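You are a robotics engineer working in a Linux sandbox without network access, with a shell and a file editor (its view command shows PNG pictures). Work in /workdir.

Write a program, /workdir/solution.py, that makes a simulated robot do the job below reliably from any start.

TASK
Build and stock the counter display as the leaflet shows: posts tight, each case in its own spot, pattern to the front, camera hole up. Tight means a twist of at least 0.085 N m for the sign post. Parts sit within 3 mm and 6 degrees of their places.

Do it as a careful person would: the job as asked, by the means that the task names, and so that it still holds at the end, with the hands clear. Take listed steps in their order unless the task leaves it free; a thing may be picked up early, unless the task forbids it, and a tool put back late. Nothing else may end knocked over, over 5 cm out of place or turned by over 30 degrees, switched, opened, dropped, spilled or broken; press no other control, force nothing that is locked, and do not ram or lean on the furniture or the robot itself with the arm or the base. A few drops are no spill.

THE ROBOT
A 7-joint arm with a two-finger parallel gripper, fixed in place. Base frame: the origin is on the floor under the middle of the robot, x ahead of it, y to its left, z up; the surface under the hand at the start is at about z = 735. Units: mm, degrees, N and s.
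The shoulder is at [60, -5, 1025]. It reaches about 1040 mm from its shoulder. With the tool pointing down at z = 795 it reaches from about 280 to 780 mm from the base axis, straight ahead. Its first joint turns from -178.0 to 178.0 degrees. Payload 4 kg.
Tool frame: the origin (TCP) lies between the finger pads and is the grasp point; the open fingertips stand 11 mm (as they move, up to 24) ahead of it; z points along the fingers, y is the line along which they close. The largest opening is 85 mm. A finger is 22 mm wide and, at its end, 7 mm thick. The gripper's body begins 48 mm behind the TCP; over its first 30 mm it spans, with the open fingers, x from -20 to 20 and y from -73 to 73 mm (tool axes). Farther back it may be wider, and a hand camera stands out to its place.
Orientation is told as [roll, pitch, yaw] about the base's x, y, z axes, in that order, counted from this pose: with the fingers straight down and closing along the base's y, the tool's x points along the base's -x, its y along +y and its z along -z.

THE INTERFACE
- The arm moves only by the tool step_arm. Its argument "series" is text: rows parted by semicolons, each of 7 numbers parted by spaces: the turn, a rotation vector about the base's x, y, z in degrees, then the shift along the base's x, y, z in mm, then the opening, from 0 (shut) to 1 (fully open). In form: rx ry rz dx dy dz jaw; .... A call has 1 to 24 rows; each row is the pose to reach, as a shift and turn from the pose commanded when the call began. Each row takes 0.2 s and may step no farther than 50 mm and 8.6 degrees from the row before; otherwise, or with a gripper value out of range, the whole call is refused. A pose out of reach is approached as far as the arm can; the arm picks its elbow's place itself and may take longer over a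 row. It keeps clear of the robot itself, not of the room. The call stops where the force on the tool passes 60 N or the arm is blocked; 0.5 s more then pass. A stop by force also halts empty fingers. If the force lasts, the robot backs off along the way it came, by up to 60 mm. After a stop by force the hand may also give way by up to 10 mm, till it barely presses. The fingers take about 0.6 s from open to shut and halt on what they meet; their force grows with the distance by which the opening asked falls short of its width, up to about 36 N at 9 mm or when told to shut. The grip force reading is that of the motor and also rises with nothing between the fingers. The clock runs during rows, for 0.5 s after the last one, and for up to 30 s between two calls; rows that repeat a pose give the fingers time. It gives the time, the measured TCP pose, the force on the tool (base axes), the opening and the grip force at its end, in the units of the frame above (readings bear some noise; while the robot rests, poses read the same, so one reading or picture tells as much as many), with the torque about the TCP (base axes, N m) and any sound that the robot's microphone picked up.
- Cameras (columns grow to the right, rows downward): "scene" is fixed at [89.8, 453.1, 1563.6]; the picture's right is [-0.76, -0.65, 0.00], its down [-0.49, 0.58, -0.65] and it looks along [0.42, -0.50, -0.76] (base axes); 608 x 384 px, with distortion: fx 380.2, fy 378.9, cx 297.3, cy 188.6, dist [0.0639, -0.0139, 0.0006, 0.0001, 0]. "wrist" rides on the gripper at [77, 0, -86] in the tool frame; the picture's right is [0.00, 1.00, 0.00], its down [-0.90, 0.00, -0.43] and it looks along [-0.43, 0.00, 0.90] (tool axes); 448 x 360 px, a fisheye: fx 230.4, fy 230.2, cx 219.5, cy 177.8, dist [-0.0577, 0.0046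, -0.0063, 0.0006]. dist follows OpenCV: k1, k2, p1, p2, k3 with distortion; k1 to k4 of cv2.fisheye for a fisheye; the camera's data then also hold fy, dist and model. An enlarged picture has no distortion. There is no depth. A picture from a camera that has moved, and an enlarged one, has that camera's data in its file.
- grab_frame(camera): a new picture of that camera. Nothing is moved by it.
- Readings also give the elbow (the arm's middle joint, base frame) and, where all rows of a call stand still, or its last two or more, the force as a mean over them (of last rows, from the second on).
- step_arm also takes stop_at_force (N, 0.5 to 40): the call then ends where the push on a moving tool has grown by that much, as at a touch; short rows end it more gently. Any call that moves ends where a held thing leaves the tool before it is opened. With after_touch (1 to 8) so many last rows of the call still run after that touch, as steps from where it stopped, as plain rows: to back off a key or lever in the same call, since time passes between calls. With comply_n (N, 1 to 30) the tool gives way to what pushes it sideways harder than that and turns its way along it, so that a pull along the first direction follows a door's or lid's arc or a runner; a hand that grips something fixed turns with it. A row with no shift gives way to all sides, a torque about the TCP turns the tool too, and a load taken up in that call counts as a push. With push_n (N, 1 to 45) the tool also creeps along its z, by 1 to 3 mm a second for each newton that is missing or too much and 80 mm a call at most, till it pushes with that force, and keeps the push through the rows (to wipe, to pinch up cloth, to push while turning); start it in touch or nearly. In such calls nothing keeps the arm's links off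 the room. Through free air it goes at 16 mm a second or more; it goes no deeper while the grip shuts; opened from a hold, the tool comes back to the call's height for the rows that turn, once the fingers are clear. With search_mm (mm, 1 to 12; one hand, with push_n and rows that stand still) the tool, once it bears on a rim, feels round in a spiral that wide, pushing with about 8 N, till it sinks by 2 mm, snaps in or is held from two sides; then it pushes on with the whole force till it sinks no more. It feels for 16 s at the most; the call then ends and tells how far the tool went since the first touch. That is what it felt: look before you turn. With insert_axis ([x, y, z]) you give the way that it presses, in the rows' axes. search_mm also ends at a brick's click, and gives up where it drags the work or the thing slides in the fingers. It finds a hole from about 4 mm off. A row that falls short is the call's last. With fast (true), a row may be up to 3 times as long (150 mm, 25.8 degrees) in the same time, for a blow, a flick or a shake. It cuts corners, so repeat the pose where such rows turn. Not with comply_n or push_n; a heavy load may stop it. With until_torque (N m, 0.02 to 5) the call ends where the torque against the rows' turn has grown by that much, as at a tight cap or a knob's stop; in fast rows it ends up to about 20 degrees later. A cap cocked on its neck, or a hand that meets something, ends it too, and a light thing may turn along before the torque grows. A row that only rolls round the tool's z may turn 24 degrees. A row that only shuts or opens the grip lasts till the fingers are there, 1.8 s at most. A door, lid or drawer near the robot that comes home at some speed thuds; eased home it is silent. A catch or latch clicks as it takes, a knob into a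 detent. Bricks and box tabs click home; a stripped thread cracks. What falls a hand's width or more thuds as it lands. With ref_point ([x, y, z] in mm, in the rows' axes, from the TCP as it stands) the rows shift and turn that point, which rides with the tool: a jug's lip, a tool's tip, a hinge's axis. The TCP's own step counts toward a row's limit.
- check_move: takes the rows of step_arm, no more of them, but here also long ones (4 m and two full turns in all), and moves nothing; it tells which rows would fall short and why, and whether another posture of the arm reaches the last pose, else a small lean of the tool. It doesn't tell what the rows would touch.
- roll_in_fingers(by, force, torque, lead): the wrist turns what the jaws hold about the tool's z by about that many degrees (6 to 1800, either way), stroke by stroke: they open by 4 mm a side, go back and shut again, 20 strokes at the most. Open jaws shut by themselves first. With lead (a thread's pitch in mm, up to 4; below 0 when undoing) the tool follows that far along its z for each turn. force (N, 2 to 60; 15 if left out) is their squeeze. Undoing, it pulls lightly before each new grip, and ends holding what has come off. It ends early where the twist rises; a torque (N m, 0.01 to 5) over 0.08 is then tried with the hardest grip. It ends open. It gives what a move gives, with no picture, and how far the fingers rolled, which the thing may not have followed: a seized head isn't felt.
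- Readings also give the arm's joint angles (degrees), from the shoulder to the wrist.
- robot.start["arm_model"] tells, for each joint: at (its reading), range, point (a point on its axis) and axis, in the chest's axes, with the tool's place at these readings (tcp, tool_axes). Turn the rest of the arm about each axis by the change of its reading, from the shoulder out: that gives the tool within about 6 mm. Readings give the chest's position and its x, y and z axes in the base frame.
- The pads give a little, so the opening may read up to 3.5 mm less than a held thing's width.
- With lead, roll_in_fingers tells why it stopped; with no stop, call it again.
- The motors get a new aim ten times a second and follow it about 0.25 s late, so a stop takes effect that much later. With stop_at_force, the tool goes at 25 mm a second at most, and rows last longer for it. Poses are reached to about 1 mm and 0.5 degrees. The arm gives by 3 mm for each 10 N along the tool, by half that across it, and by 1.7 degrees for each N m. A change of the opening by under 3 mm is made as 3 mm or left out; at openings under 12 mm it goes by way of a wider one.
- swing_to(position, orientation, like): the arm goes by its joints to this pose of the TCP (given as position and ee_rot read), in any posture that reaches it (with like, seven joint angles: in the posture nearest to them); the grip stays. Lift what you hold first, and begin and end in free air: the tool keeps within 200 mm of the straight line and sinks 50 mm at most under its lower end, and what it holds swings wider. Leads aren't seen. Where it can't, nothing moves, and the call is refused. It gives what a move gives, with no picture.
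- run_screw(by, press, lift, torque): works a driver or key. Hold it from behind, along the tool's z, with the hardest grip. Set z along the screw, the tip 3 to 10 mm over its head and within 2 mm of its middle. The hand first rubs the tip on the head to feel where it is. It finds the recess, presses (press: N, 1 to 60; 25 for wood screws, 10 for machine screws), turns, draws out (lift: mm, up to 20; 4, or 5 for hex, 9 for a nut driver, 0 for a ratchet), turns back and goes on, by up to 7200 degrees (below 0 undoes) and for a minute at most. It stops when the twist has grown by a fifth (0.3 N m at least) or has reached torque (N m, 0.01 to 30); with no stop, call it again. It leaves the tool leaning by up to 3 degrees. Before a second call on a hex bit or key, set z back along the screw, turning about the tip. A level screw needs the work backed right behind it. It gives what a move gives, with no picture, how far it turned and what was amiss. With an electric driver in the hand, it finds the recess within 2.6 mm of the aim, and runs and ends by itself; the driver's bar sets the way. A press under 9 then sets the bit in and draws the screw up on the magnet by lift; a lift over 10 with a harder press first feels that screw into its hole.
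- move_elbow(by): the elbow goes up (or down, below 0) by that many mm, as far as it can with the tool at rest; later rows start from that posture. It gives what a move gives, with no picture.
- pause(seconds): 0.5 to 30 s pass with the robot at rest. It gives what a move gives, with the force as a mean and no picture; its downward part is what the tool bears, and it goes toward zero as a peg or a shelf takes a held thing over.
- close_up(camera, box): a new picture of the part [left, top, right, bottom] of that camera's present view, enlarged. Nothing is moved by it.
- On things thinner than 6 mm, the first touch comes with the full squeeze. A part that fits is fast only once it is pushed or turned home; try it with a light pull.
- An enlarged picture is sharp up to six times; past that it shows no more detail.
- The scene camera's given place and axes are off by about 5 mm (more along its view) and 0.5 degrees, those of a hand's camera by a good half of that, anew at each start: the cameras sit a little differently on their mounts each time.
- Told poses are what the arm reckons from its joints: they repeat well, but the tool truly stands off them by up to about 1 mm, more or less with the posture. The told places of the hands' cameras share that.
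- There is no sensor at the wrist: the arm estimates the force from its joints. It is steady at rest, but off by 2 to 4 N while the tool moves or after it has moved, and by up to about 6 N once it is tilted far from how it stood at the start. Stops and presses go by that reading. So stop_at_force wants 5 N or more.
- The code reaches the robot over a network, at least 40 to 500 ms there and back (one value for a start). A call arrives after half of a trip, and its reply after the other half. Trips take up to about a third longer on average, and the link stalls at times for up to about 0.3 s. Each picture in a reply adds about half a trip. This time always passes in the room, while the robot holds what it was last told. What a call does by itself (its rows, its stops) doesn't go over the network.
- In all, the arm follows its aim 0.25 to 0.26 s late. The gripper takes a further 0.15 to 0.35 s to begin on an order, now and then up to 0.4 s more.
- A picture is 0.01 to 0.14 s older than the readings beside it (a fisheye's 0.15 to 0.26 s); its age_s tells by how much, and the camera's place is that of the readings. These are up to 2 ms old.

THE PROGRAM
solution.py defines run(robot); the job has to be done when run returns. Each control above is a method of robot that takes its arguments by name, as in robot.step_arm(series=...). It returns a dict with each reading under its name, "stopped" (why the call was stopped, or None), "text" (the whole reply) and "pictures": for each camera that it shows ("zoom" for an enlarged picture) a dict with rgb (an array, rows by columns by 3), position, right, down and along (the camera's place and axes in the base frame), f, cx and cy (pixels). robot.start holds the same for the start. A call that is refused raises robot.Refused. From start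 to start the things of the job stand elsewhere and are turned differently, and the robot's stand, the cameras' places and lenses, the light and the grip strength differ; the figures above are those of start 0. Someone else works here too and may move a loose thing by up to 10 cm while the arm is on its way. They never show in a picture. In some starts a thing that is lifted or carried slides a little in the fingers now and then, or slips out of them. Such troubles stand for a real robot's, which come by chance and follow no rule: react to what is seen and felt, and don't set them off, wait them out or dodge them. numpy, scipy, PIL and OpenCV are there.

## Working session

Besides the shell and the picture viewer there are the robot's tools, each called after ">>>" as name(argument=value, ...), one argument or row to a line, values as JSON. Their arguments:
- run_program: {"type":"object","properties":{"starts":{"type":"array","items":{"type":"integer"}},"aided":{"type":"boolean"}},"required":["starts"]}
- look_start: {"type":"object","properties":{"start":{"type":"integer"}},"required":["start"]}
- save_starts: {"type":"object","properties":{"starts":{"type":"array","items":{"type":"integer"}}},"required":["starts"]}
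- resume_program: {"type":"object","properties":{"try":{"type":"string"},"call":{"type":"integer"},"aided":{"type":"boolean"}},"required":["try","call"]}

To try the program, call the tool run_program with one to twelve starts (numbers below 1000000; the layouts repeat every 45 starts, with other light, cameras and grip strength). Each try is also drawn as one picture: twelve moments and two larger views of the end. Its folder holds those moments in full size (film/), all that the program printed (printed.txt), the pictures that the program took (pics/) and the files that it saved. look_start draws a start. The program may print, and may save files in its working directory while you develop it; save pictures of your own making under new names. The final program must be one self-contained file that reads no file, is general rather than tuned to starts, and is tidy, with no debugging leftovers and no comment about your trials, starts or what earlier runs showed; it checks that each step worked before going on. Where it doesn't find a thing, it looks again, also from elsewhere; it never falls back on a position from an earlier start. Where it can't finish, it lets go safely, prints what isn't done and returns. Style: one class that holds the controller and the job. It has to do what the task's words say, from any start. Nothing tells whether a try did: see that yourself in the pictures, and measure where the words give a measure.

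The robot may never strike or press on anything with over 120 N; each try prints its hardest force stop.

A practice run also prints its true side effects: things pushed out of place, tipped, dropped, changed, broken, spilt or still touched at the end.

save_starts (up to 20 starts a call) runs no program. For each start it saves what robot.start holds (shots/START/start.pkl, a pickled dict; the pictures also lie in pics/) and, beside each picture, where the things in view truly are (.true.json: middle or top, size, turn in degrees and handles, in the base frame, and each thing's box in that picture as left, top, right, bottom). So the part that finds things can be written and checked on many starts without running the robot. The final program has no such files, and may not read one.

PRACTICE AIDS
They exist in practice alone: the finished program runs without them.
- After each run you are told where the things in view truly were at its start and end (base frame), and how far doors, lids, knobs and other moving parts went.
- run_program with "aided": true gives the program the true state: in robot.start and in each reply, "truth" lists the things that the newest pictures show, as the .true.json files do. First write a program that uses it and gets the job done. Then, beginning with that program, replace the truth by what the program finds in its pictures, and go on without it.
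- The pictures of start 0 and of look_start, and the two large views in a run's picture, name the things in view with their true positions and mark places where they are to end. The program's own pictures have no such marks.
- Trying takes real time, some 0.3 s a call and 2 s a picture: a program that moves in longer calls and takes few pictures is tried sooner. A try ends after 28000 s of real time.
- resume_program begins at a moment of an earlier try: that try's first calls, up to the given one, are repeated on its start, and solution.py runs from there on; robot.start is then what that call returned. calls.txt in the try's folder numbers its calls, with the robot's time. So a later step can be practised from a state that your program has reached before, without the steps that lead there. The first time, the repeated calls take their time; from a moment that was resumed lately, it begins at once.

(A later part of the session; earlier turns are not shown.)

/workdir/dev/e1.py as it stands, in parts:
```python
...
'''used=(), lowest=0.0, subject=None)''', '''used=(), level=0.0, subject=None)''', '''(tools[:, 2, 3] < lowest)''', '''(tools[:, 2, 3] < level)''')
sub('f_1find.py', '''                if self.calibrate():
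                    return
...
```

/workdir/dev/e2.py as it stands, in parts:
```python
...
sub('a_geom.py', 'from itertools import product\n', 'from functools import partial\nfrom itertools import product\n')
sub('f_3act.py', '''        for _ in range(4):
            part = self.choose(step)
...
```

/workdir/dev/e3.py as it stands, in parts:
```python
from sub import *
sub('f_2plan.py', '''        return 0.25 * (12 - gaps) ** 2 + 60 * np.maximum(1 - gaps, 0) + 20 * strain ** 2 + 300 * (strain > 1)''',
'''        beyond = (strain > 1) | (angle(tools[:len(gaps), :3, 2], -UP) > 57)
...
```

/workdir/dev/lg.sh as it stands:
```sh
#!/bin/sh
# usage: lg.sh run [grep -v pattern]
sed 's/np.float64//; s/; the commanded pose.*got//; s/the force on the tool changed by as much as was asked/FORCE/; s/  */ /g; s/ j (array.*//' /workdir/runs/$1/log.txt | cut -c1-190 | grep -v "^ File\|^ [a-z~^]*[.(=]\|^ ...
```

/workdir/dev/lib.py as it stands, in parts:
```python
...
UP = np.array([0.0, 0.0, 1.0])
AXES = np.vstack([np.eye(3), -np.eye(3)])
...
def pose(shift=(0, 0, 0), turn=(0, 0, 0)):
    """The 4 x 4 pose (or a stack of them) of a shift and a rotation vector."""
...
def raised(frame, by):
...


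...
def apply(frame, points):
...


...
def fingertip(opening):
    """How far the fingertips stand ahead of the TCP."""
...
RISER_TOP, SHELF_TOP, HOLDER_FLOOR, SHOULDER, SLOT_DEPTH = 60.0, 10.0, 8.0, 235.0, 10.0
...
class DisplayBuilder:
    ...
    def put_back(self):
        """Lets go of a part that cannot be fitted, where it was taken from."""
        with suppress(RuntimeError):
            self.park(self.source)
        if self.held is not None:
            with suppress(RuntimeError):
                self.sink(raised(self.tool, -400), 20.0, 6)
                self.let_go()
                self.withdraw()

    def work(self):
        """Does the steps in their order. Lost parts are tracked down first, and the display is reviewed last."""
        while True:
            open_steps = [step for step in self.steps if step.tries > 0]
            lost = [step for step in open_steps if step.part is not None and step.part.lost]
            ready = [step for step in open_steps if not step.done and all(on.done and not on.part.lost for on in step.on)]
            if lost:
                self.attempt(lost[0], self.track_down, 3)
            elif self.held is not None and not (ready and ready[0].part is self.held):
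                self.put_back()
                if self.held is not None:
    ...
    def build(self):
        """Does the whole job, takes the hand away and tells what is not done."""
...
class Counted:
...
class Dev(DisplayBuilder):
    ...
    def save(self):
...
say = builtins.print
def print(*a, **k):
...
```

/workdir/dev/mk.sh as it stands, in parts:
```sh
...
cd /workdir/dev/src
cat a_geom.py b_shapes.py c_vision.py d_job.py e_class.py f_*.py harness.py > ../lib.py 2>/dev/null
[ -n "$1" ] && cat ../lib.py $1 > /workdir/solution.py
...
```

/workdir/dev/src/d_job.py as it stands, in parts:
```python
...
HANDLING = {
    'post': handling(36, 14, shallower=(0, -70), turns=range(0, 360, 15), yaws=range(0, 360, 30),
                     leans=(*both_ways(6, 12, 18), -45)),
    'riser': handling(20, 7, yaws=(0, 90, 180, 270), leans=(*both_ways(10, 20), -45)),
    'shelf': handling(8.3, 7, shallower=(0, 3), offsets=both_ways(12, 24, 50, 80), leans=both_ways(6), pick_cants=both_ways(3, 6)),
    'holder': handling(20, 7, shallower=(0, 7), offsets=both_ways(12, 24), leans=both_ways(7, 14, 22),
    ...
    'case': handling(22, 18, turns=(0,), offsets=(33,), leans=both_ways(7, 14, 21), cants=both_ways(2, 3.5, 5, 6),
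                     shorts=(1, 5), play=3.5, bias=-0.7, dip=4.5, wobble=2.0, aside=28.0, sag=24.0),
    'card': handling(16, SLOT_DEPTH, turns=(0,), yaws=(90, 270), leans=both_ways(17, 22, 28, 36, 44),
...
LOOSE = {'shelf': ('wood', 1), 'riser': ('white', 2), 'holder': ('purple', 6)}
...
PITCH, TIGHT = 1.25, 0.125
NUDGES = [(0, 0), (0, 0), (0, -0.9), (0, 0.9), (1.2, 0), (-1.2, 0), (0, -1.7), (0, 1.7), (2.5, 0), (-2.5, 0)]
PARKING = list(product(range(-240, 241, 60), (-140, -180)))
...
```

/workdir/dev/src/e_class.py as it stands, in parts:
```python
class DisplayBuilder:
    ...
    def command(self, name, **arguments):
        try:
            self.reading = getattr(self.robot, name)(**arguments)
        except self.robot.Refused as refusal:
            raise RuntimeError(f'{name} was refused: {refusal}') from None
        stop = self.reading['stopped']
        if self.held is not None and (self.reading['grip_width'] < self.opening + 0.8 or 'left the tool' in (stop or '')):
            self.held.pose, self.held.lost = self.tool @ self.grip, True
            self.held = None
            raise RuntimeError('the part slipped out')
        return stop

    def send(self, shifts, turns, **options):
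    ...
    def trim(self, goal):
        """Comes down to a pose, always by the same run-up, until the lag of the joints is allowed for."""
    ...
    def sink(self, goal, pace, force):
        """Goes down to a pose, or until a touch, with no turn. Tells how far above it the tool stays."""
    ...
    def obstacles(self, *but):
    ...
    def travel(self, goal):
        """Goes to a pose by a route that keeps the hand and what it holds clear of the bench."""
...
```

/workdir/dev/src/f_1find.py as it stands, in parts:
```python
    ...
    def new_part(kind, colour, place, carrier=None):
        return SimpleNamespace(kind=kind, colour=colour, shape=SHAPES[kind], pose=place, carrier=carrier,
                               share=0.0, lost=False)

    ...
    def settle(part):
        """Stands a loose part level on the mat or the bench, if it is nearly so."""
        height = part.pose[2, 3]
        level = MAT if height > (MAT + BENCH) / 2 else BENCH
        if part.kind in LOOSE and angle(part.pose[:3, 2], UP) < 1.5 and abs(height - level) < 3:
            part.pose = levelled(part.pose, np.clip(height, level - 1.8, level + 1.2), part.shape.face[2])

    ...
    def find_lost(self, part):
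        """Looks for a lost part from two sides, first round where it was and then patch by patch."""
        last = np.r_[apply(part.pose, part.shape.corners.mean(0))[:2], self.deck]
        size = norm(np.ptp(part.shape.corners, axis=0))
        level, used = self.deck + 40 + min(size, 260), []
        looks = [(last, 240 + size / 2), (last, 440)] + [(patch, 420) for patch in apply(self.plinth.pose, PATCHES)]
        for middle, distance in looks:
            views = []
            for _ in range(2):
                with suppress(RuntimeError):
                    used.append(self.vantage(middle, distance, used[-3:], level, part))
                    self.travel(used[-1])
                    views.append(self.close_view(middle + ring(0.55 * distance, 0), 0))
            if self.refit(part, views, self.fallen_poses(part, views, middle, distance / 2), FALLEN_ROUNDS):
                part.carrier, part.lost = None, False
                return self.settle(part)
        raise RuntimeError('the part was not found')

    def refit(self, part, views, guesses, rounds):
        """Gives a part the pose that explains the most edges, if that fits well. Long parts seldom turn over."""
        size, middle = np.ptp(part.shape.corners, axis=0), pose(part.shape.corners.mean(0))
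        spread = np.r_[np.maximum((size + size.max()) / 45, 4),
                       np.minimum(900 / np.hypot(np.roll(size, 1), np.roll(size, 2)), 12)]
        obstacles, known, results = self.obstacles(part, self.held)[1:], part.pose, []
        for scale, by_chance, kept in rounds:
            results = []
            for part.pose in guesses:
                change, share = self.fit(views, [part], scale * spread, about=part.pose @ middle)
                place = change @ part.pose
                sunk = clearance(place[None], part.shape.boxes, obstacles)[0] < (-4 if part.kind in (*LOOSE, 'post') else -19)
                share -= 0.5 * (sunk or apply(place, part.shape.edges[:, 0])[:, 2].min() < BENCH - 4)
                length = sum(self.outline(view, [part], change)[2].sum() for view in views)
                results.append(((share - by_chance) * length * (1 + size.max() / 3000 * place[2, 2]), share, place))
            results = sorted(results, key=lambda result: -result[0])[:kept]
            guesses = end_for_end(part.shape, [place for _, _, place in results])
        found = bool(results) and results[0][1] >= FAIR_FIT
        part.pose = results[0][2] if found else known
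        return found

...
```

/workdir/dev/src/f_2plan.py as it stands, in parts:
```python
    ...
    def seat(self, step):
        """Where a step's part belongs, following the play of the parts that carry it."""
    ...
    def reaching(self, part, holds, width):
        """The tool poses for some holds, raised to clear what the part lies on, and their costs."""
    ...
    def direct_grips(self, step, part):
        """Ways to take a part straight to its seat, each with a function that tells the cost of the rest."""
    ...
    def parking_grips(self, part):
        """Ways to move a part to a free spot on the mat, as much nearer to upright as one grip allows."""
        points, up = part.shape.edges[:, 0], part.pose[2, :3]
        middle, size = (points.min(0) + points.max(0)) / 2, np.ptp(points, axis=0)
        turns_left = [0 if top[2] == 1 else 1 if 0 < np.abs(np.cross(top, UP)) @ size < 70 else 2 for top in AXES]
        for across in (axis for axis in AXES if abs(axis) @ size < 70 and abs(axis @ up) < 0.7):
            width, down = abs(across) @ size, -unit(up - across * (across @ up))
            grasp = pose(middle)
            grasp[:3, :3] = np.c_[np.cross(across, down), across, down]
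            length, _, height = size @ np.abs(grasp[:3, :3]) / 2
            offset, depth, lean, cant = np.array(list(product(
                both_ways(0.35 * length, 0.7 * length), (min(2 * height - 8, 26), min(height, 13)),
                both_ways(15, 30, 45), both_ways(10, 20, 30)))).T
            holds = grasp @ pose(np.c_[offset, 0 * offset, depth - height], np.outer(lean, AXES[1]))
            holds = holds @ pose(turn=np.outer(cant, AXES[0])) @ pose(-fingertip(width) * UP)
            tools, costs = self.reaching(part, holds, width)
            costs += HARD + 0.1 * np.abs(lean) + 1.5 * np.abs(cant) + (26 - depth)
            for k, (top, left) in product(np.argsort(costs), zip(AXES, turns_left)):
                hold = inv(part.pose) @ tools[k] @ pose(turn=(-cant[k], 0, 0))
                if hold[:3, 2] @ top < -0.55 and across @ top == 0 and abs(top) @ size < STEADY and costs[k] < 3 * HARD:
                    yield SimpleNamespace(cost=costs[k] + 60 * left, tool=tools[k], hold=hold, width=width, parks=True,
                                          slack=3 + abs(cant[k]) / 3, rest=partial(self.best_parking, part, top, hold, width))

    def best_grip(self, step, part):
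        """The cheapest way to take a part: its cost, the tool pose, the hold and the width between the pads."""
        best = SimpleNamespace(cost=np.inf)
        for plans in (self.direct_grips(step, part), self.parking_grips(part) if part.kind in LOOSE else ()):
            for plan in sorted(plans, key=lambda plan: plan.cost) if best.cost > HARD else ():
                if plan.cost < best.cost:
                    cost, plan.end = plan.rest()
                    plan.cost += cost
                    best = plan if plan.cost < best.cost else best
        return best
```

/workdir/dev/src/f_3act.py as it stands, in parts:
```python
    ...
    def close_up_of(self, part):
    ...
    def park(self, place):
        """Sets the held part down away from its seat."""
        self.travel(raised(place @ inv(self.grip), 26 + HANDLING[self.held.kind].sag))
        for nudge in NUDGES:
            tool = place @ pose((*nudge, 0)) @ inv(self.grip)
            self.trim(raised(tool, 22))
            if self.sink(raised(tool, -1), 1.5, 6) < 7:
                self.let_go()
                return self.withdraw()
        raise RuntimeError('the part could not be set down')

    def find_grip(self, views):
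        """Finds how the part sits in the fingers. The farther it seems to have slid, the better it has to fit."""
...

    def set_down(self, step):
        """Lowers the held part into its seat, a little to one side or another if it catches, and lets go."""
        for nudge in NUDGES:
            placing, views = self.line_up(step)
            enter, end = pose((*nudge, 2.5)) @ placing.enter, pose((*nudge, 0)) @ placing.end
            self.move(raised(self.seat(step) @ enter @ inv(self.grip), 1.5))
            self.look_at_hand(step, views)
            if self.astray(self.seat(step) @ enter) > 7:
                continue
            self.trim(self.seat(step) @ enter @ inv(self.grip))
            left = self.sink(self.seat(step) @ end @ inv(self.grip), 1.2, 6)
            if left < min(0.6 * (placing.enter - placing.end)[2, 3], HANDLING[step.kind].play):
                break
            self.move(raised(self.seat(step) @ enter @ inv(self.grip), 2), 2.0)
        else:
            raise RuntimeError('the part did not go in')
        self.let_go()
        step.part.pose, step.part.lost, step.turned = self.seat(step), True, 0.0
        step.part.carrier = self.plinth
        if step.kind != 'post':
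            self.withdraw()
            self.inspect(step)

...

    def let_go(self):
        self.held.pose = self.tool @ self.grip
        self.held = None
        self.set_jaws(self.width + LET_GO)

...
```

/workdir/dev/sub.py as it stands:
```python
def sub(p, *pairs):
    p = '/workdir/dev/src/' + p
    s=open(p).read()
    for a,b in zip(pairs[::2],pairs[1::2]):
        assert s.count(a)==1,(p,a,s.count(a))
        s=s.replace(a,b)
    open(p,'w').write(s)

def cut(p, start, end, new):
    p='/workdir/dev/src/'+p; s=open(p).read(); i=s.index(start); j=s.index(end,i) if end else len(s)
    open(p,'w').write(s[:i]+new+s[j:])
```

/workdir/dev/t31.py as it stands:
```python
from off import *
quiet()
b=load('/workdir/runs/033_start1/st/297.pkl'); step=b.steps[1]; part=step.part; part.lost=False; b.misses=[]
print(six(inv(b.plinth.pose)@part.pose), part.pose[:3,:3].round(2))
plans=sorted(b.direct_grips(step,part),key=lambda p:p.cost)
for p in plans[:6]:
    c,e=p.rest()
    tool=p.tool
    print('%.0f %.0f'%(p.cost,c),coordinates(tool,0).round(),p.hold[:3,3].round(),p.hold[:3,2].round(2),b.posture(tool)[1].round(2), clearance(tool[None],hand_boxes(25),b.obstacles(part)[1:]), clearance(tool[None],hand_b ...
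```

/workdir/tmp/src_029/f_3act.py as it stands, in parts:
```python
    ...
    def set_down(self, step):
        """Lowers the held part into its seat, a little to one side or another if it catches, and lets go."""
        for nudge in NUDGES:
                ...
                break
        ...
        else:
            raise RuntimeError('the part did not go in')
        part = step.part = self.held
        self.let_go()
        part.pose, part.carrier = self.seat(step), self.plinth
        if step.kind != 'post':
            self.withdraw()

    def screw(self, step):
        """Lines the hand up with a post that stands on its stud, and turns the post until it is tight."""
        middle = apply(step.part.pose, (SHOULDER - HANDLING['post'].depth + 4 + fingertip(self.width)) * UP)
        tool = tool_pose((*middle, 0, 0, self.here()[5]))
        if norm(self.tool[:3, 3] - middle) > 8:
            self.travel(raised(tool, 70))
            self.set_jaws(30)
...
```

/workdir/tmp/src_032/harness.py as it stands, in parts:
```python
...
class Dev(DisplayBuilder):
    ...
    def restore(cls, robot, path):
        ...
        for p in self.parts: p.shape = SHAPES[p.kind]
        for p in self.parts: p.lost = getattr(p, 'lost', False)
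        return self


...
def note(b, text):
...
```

```bash
cd /workdir; ls runs | tail -12; grep -h "stopped" runs/035*/log.txt | grep -v "changed by as much" | cut -c1-400 | head -12; cd dev; ./lg.sh 033_start1 "fit#\|inspected\|sank\|let go\|taken\|lined" | grep -n "NOTE found\|=== step\|^holder\|^post\|^card" | head -70
```

```text
033_start1
033_start10
033_start12
033_start13
033_start14
033_start6
033_start9
034_start13
034_start14
034_start6
035_start13
035_start6
   [357] step_arm stopped: stopped in row 2: it sank and bears again, or is held from two sides; the commanded pose is now the measured one [446.5, -140.2, 910.9] [0.2, 1.0, -0.4]
   [396] step_arm stopped: stopped in row 2: it sank and bears again, or is held from two sides; the commanded pose is now the measured one [444.9, -135.6, 910.4] [-0.9, 1.3, 1.1]
   [357] step_arm stopped: stopped in row 2: it sank and bears again, or is held from two sides; the commanded pose is now the measured one [478.3, 304.8, 913.3] [0.7, -0.1, 2.0]
   [389] step_arm stopped: stopped in row 2: it sank and bears again, or is held from two sides; the commanded pose is now the measured one [479.3, 307.4, 912.5] [-1.6, 1.6, 1.6]
   [407] step_arm stopped: stopped in row 2: it sank and bears again, or is held from two sides; the commanded pose is now the measured one [479.3, 308.7, 912.6] [1.9, -1.5, 1.2]
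3:=== step 0 post None install
9:=== step 1 post None install
16:post: the plinth was not seen
17:=== step 1 post None install
38:post: the part did not go in
39:=== step 1 post None install
46:post: the post did not get tight
47:=== step 1 post None track_down
48: NOTE found [83. 52. 17.] up [ 1. 0.01 -0.07]
49:=== step 0 post None check
50:=== step 1 post None install
51:post: the part cannot be gripped where it lies
52:=== step 1 post None track_down
53: NOTE found [ 88. -200. 6.] up [ 1. -0.06 0.01]
54:=== step 0 post None check
55:=== step 1 post None install
56:post: the part cannot be gripped where it lies
57:=== step 1 post None track_down
58: NOTE found [82. 58. 30.] up [ 0.02 -1. -0.06]
59:=== step 0 post None check
60:=== step 1 post None install
61:post: the part cannot be gripped where it lies
62:=== step 1 post None track_down
63: NOTE found [85. 52. 13.] up [ 1. -0. -0.02]
64:=== step 0 post None check
65:=== step 1 post None install
66:post: the part cannot be gripped where it lies
67:=== step 2 riser white install
69:=== step 3 riser white install
71:=== step 4 shelf wood install
73:=== step 5 holder purple install
83:=== step 6 holder purple install
85:=== step 7 holder purple install
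95:=== step 8 holder purple install
98:holder: the part slipped out
99:=== step 8 holder purple track_down
100: NOTE found [-99. -17. 12.] up [-0. 1. -0.01]
101:=== step 7 holder purple check
102:=== step 6 holder purple check
103:=== step 5 holder purple check
104:=== step 0 post None check
105:=== step 8 holder purple install
124:=== step 8 holder purple install
141:=== step 8 holder purple install
160:=== step 8 holder purple install
180:=== step 8 holder purple install
199:=== step 8 holder purple install
219:=== step 9 holder purple install
221:=== step 10 holder purple install
222:holder: the part cannot be gripped where it lies
223:=== step 10 holder purple track_down
224: NOTE found [-99. -17. 12.] up [ 0.01 -1. -0.02]
225:=== step 9 holder purple check
226:=== step 7 holder purple check
227:=== step 6 holder purple check
228:=== step 5 holder purple check
229:=== step 0 post None check
230:=== step 10 holder purple install
231:holder: the part cannot be gripped where it lies
232:=== step 10 holder purple track_down
233: NOTE found [-100. 9. 12.] up [-0. -1. 0.03]
234:=== step 9 holder purple check
235:=== step 7 holder purple check
236:=== step 6 holder purple check
237:=== step 5 holder purple check
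238:=== step 0 post None check
239:=== step 10 holder purple install
240:holder: the part cannot be gripped where it lies
241:=== step 10 holder purple track_down
242: NOTE found [-101. 8. 11.] up [0.01 1. 0.06]
```

```bash
cd /workdir; ls runs/033_start1 runs/033_start1/film; cd dev; ./lg.sh 033_start1 "fit#\|inspected\|sank\|let go\|taken\|lined" | sed -n 9,50p | cut -c1-160
```

```text
runs/033_start1:
calls.txt
film
film.png
fits
log.txt
moves.txt
ov
pics
printed.txt
solution.py
st

runs/033_start1/film:
00_0s.png
01_81s.png
02_278s.png
03_428s.png
04_897s.png
05_1370s.png
06_1890s.png
07_2655s.png
08_3639s.png
09_4272s.png
10_5006s.png
11_5791s.png
=== step 1 post None install
 take post None hold [ 0. 0. 223.49 -0. 0. 180. ] cost 0.9 tool [612.88 232.14 979.04 -0.09 -0.29 134.68]
 NOTE slid [ 1.7 0.1 -4.5 -1.8 -0.5 0. ]
 NOTE slid [ 1.3 0.1 -4.4 0.3 -0.6 -0. ]
 NOTE slid [ 1.2 -0.2 -16.6 0.6 -1.4 0. ]
 [101] step_arm stopped: stopped in row 6: FORCE [480.3, 365.8, 1023.3] [0.3, 2.0, 0.4]
 NOTE caught 15
post: the plinth was not seen
=== step 1 post None install
 [118] step_arm stopped: stopped in row 10: FORCE [498.9, 361.9, 1022.6] [1.6, 1.5, 0.8]
 NOTE caught 11
 [129] step_arm stopped: stopped in row 9: FORCE [497.7, 360.6, 1022.4] [1.5, 1.5, 0.3]
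 NOTE caught 11
 [143] step_arm stopped: stopped in row 5: FORCE [496.1, 354.0, 1029.8] [-0.5, 0.9, 1.0]
 NOTE caught 19
 [153] step_arm stopped: stopped in row 10: FORCE [498.8, 358.1, 1022.2] [0.4, 1.9, 0.4]
 NOTE caught 11
 [163] step_arm stopped: stopped in row 10: FORCE [497.9, 355.7, 1022.7] [1.6, 1.3, 0.3]
 NOTE caught 12
 [177] step_arm stopped: stopped in row 5: FORCE [497.2, 352.3, 1029.7] [-1.0, 0.6, 0.9]
 NOTE caught 18
 [191] step_arm stopped: stopped in row 5: FORCE [497.6, 352.7, 1029.9] [-0.2, 0.3, 0.6]
 NOTE caught 18
 [202] step_arm stopped: stopped in row 5: FORCE [500.7, 355.6, 1029.9] [-0.3, -0.3, 0.7]
 NOTE caught 17
 [213] step_arm stopped: stopped in row 5: FORCE [499.9, 351.8, 1029.8] [-0.2, 0.6, 1.1]
 NOTE caught 17
 [224] step_arm stopped: stopped in row 5: FORCE [496.6, 356.0, 1029.9] [-1.1, 1.5, 0.4]
 NOTE caught 18
post: the part did not go in
=== step 1 post None install
 [236] step_arm stopped: stopped in row 5: FORCE [498.8, 354.7, 1029.9] [0.0, 0.0, -0.7]
 NOTE caught 16
 NOTE slid [ 2.1 0. -7.5 -0.2 -0.8 0. ]
 NOTE slid [-3.4 -0. -5.2 0.1 0.6 0. ]
 [259] rolled 0.0 26.5
 [259] roll_in_fingers stopped: the jaws are shut, and hold nothing [499.7, 356.3, 985.5] [-0.8, 0.1, 0.5]
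post: the post did not get tight
=== step 1 post None track_down
 NOTE found [83. 52. 17.] up [ 1. 0.01 -0.07]
=== step 0 post None check
=== step 1 post None install
```

View /workdir/runs/033_start1/film.png

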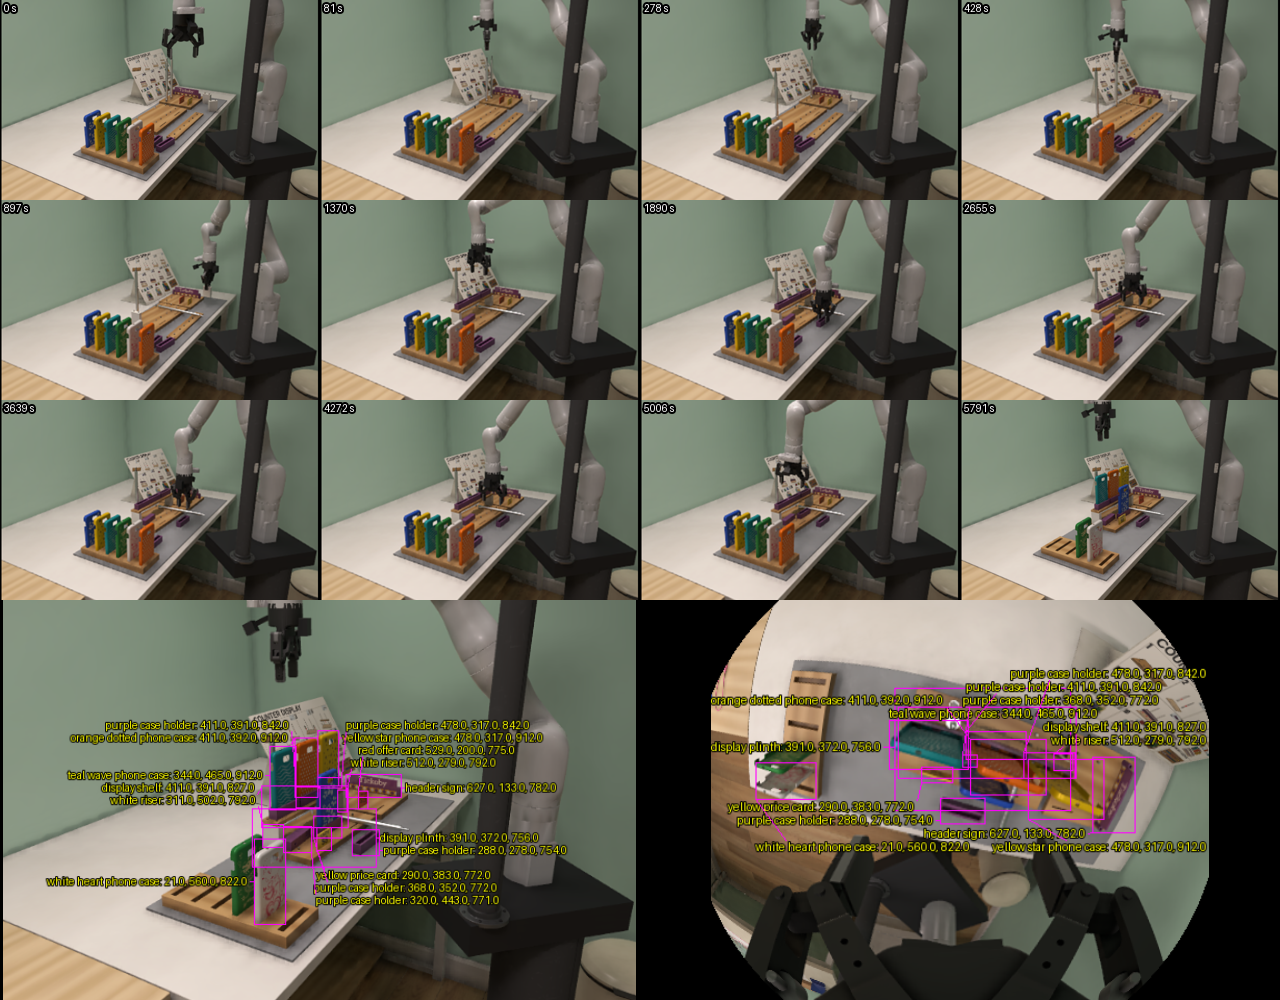

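```bash
cd /workdir/dev; cp -r src /workdir/tmp/src_033; cat > e4.py <<'EOF'
from sub import *
# 1: post hanging by its pin
sub('e_class.py',
"""        stop = self.reading['stopped']
        if self.held is not None and (self.reading['grip_width'] < self.opening + 0.8 or 'left the tool' in (stop or '')):
            self.held.pose, self.held.lost = self.tool @ self.grip, True
            self.held = None
            raise RuntimeError('the part slipped out')
        return stop
""",
"""        if self.held is not None:
            self.check_grip()
        return self.reading['stopped']

    def check_grip(self):
        \"\"\"Tells by the opening if the held part has slipped out, or if a post now hangs by its thin end.\"\"\"
        width = self.reading['grip_width']
        if width < self.opening + 0.8 or 'left the tool' in (self.reading['stopped'] or ''):
            self.held.pose, self.held.lost = self.tool @ self.grip, True
            self.held = None
            raise RuntimeError('the part slipped out')
        if self.held.kind == 'post' and width < self.width - 5:
            tip = apply(inv(self.grip), fingertip(width) * UP)
            self.grip, self.width = self.grip @ pose((tip[2] - SHOULDER - 2) * UP), width
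            raise RuntimeError('the part slid down')
""")
# 2: canted parking hold
sub('f_2plan.py',
"""            holds = holds @ pose(turn=np.outer(cant, AXES[0])) @ pose(-fingertip(width) * UP)
            tools, costs = self.reaching(part, holds, width)
""",
"""            wrist = pose(-fingertip(width) * UP)
            tools, costs = self.reaching(part, holds @ pose(turn=np.outer(cant, AXES[0])) @ wrist, width)
""",
"""                hold = inv(part.pose) @ tools[k] @ pose(turn=(-cant[k], 0, 0))
""",
"""                hold = inv(part.pose) @ tools[k] @ inv(wrist) @ pose(turn=(-cant[k], 0, 0)) @ wrist
                hold = pose(across * (across @ (middle - hold[:3, 3]))) @ hold
""",
"""        for plans in (self.direct_grips(step, part), self.parking_grips(part) if part.kind in LOOSE else ()):
""",
"""        may_park = part.kind in LOOSE and not (part.parked and part.pose[2, 2] > 0.9)
        for plans in (self.direct_grips(step, part), self.parking_grips(part) if may_park else ()):
""")
sub('f_1find.py', "share=0.0, lost=False)", "share=0.0, lost=False, parked=False)",
"""                part.carrier, part.lost = None, False
""", """                part.carrier, part.lost, part.parked = None, False, False
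""",
# 5: orientation prior
"""                results.append(((share - by_chance) * length * (1 + size.max() / 3000 * place[2, 2]), share, place))
""",
"""                likely = 1 + size.max() / 3000 * place[2, 2] + 0.1 * place[:3, 0] @ known[:3, 0] * has_front
                results.append(((share - by_chance) * length * likely, share, place))
""",
"""        obstacles, known, results = self.obstacles(part, self.held)[1:], part.pose, []
""",
"""        obstacles, known, results = self.obstacles(part, self.held)[1:], part.pose, []
        has_front = len(HANDLING[part.kind].turns) == 1
""")
# 3: park
sub('f_3act.py',
"""        self.travel(raised(place @ inv(self.grip), 26 + HANDLING[self.held.kind].sag))
        for nudge in NUDGES:
            tool = place @ pose((*nudge, 0)) @ inv(self.grip)
            self.trim(raised(tool, 22))
            if self.sink(raised(tool, -1), 1.5, 6) < 7:
                self.let_go()
""",
"""        part = self.held
        self.travel(raised(place @ inv(self.grip), 26 + HANDLING[part.kind].sag))
        for nudge in NUDGES:
            part.pose = self.tool @ self.grip
            with suppress(RuntimeError):
                self.find_grip([self.close_up_of(part)])
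            tool = pose((*nudge, 0)) @ place @ inv(self.grip)
            self.trim(raised(tool, 22))
            if self.sink(raised(tool, -2), 1.5, 6) < (14 if part.kind in LOOSE else 8):
                part.parked = True
                self.let_go()
""",
# 7: search after a jam
"""            left = self.sink(self.seat(step) @ end @ inv(self.grip), 1.2, 6)
            if left < min(0.6 * (placing.enter - placing.end)[2, 3], HANDLING[step.kind].play):
                break
""",
"""            if self.insert(self.seat(step) @ end @ inv(self.grip), (placing.enter - placing.end)[2, 3]):
                break
""",
"""    def set_down(self, step):
""",
"""    def insert(self, goal, depth):
        \"\"\"Lowers the held part so deep into its seat, and tells if it went in. A case that jams is eased round.\"\"\"
        left, play = self.sink(goal, 1.2, 6), min(0.6 * depth, HANDLING[self.held.kind].play)
        if self.held.kind == 'case' and play <= left < depth - 1:
            felt = self.send(np.zeros((2, 3)), np.zeros((2, 3)), push_n=6, search_mm=3, insert_axis=[0, 0, -1])
            left = (self.tool - goal)[2, 3] if 'sank' in (felt or '') else left
        return left < play

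    def set_down(self, step):
""")
sub('d_job.py', "bias=-0.7", "bias=-0.4", "shallower=(0, -70), turns", "shallower=(0, -70, -130), turns",
"NUDGES = [(0, 0), (0, 0), (0, -0.9), (0, 0.9), (1.2, 0), (-1.2, 0), (0, -1.7), (0, 1.7), (2.5, 0), (-2.5, 0)]",
"NUDGES = [(0, 0), (0, 0), (0, 0.8), (0, -0.8), (1.2, 0), (-1.2, 0), (0, 1.6), (0, -1.6), (2.5, 0), (-2.5, 0)]")
sub('harness.py', "for p in self.parts: p.lost = getattr(p, 'lost', False)", "for p in self.parts: p.lost = getattr(p, 'lost', False); p.parked = getattr(p, 'parked', False)",
"""    def let_go(self):
""", """    def insert(self, goal, depth):
        n = self.robot.n; ok = super().insert(goal, depth)
        if self.robot.n > n + 1: note(self, 'search>%.0f' % (self.tool - goal)[2, 3] + 'ok' * bool(ok))
        return ok

    def let_go(self):
""")
EOF
python e4.py && ./mk.sh main_all.py && python t31.py
```

```text
[ 78.81  51.41  12.32  63.39  78.08 -74.33] [[-0.11  0.69 -0.72]
 [ 0.13 -0.7  -0.7 ]
 [-0.99 -0.17 -0.02]]
580 0 [ 416.  280.  787.   38.  -28. -140.] [-19.  -0.  94.] [ 0.71 -0.   -0.71] 1.06 [1.83] [25.]
767 1 [ 373.  238.  787.   38.  -28. -140.] [-20.  -0. 154.] [ 0.71 -0.   -0.71] 3.39 [6.59] [25.]
802 0 [ 410.  287.  790.   21.  -45. -127.] [-20. -10.  94.] [ 0.61  0.35 -0.71] 1.22 [2.01] [25.]
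894 1 [ 367.  245.  790.   21.  -45. -127.] [-21. -10. 154.] [ 0.61  0.35 -0.71] 4.12 [7.49] [25.]
1532 1 [ 379.  233.  791.   56.  -13. -152.] [-26.   7. 154.] [ 0.61 -0.35 -0.71] 0.0 [6.5] [25.]
1560 0 [ 422.  275.  791.   56.  -13. -152.] [-25.   7.  94.] [ 0.61 -0.35 -0.71] 0.0 [2.32] [25.]
```

```bash
cd /workdir/dev; cat > e5.py <<'EOF'
from sub import *
sub('f_1find.py',
'''        """Stands a loose part level on the mat or the bench, if it is nearly so."""
''',
'''        """Stands a loose part level on the mat or the bench, if it is nearly so. A lying post gets its x up."""
        if part.kind == 'post' and abs(part.pose[2, 2]) < 0.9:
            part.pose = part.pose @ pose(turn=np.degrees(np.arctan2(part.pose[2, 1], part.pose[2, 0])) * UP)
''')
EOF
python e5.py; cat > src/main_drop.py <<'EOF'


def run(robot):
    b = Dev(Counted(robot)); b.draw = False
    b.steps = b.steps[:LAST]
    try: b.build()
    except Exception as e:
        say('crashed at call', b.robot.n, repr(e)); print(traceback.format_exc())
    b.save()
    say('not done:', [k for k, s in enumerate(b.steps) if not s.done or s.part.lost], 'calls', b.robot.n)


LAST = 2
GROUPS = [(0, 1)]
SENDS = (1, 5)
EOF
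./mk.sh main_drop.py
```

```text
(no output)
```

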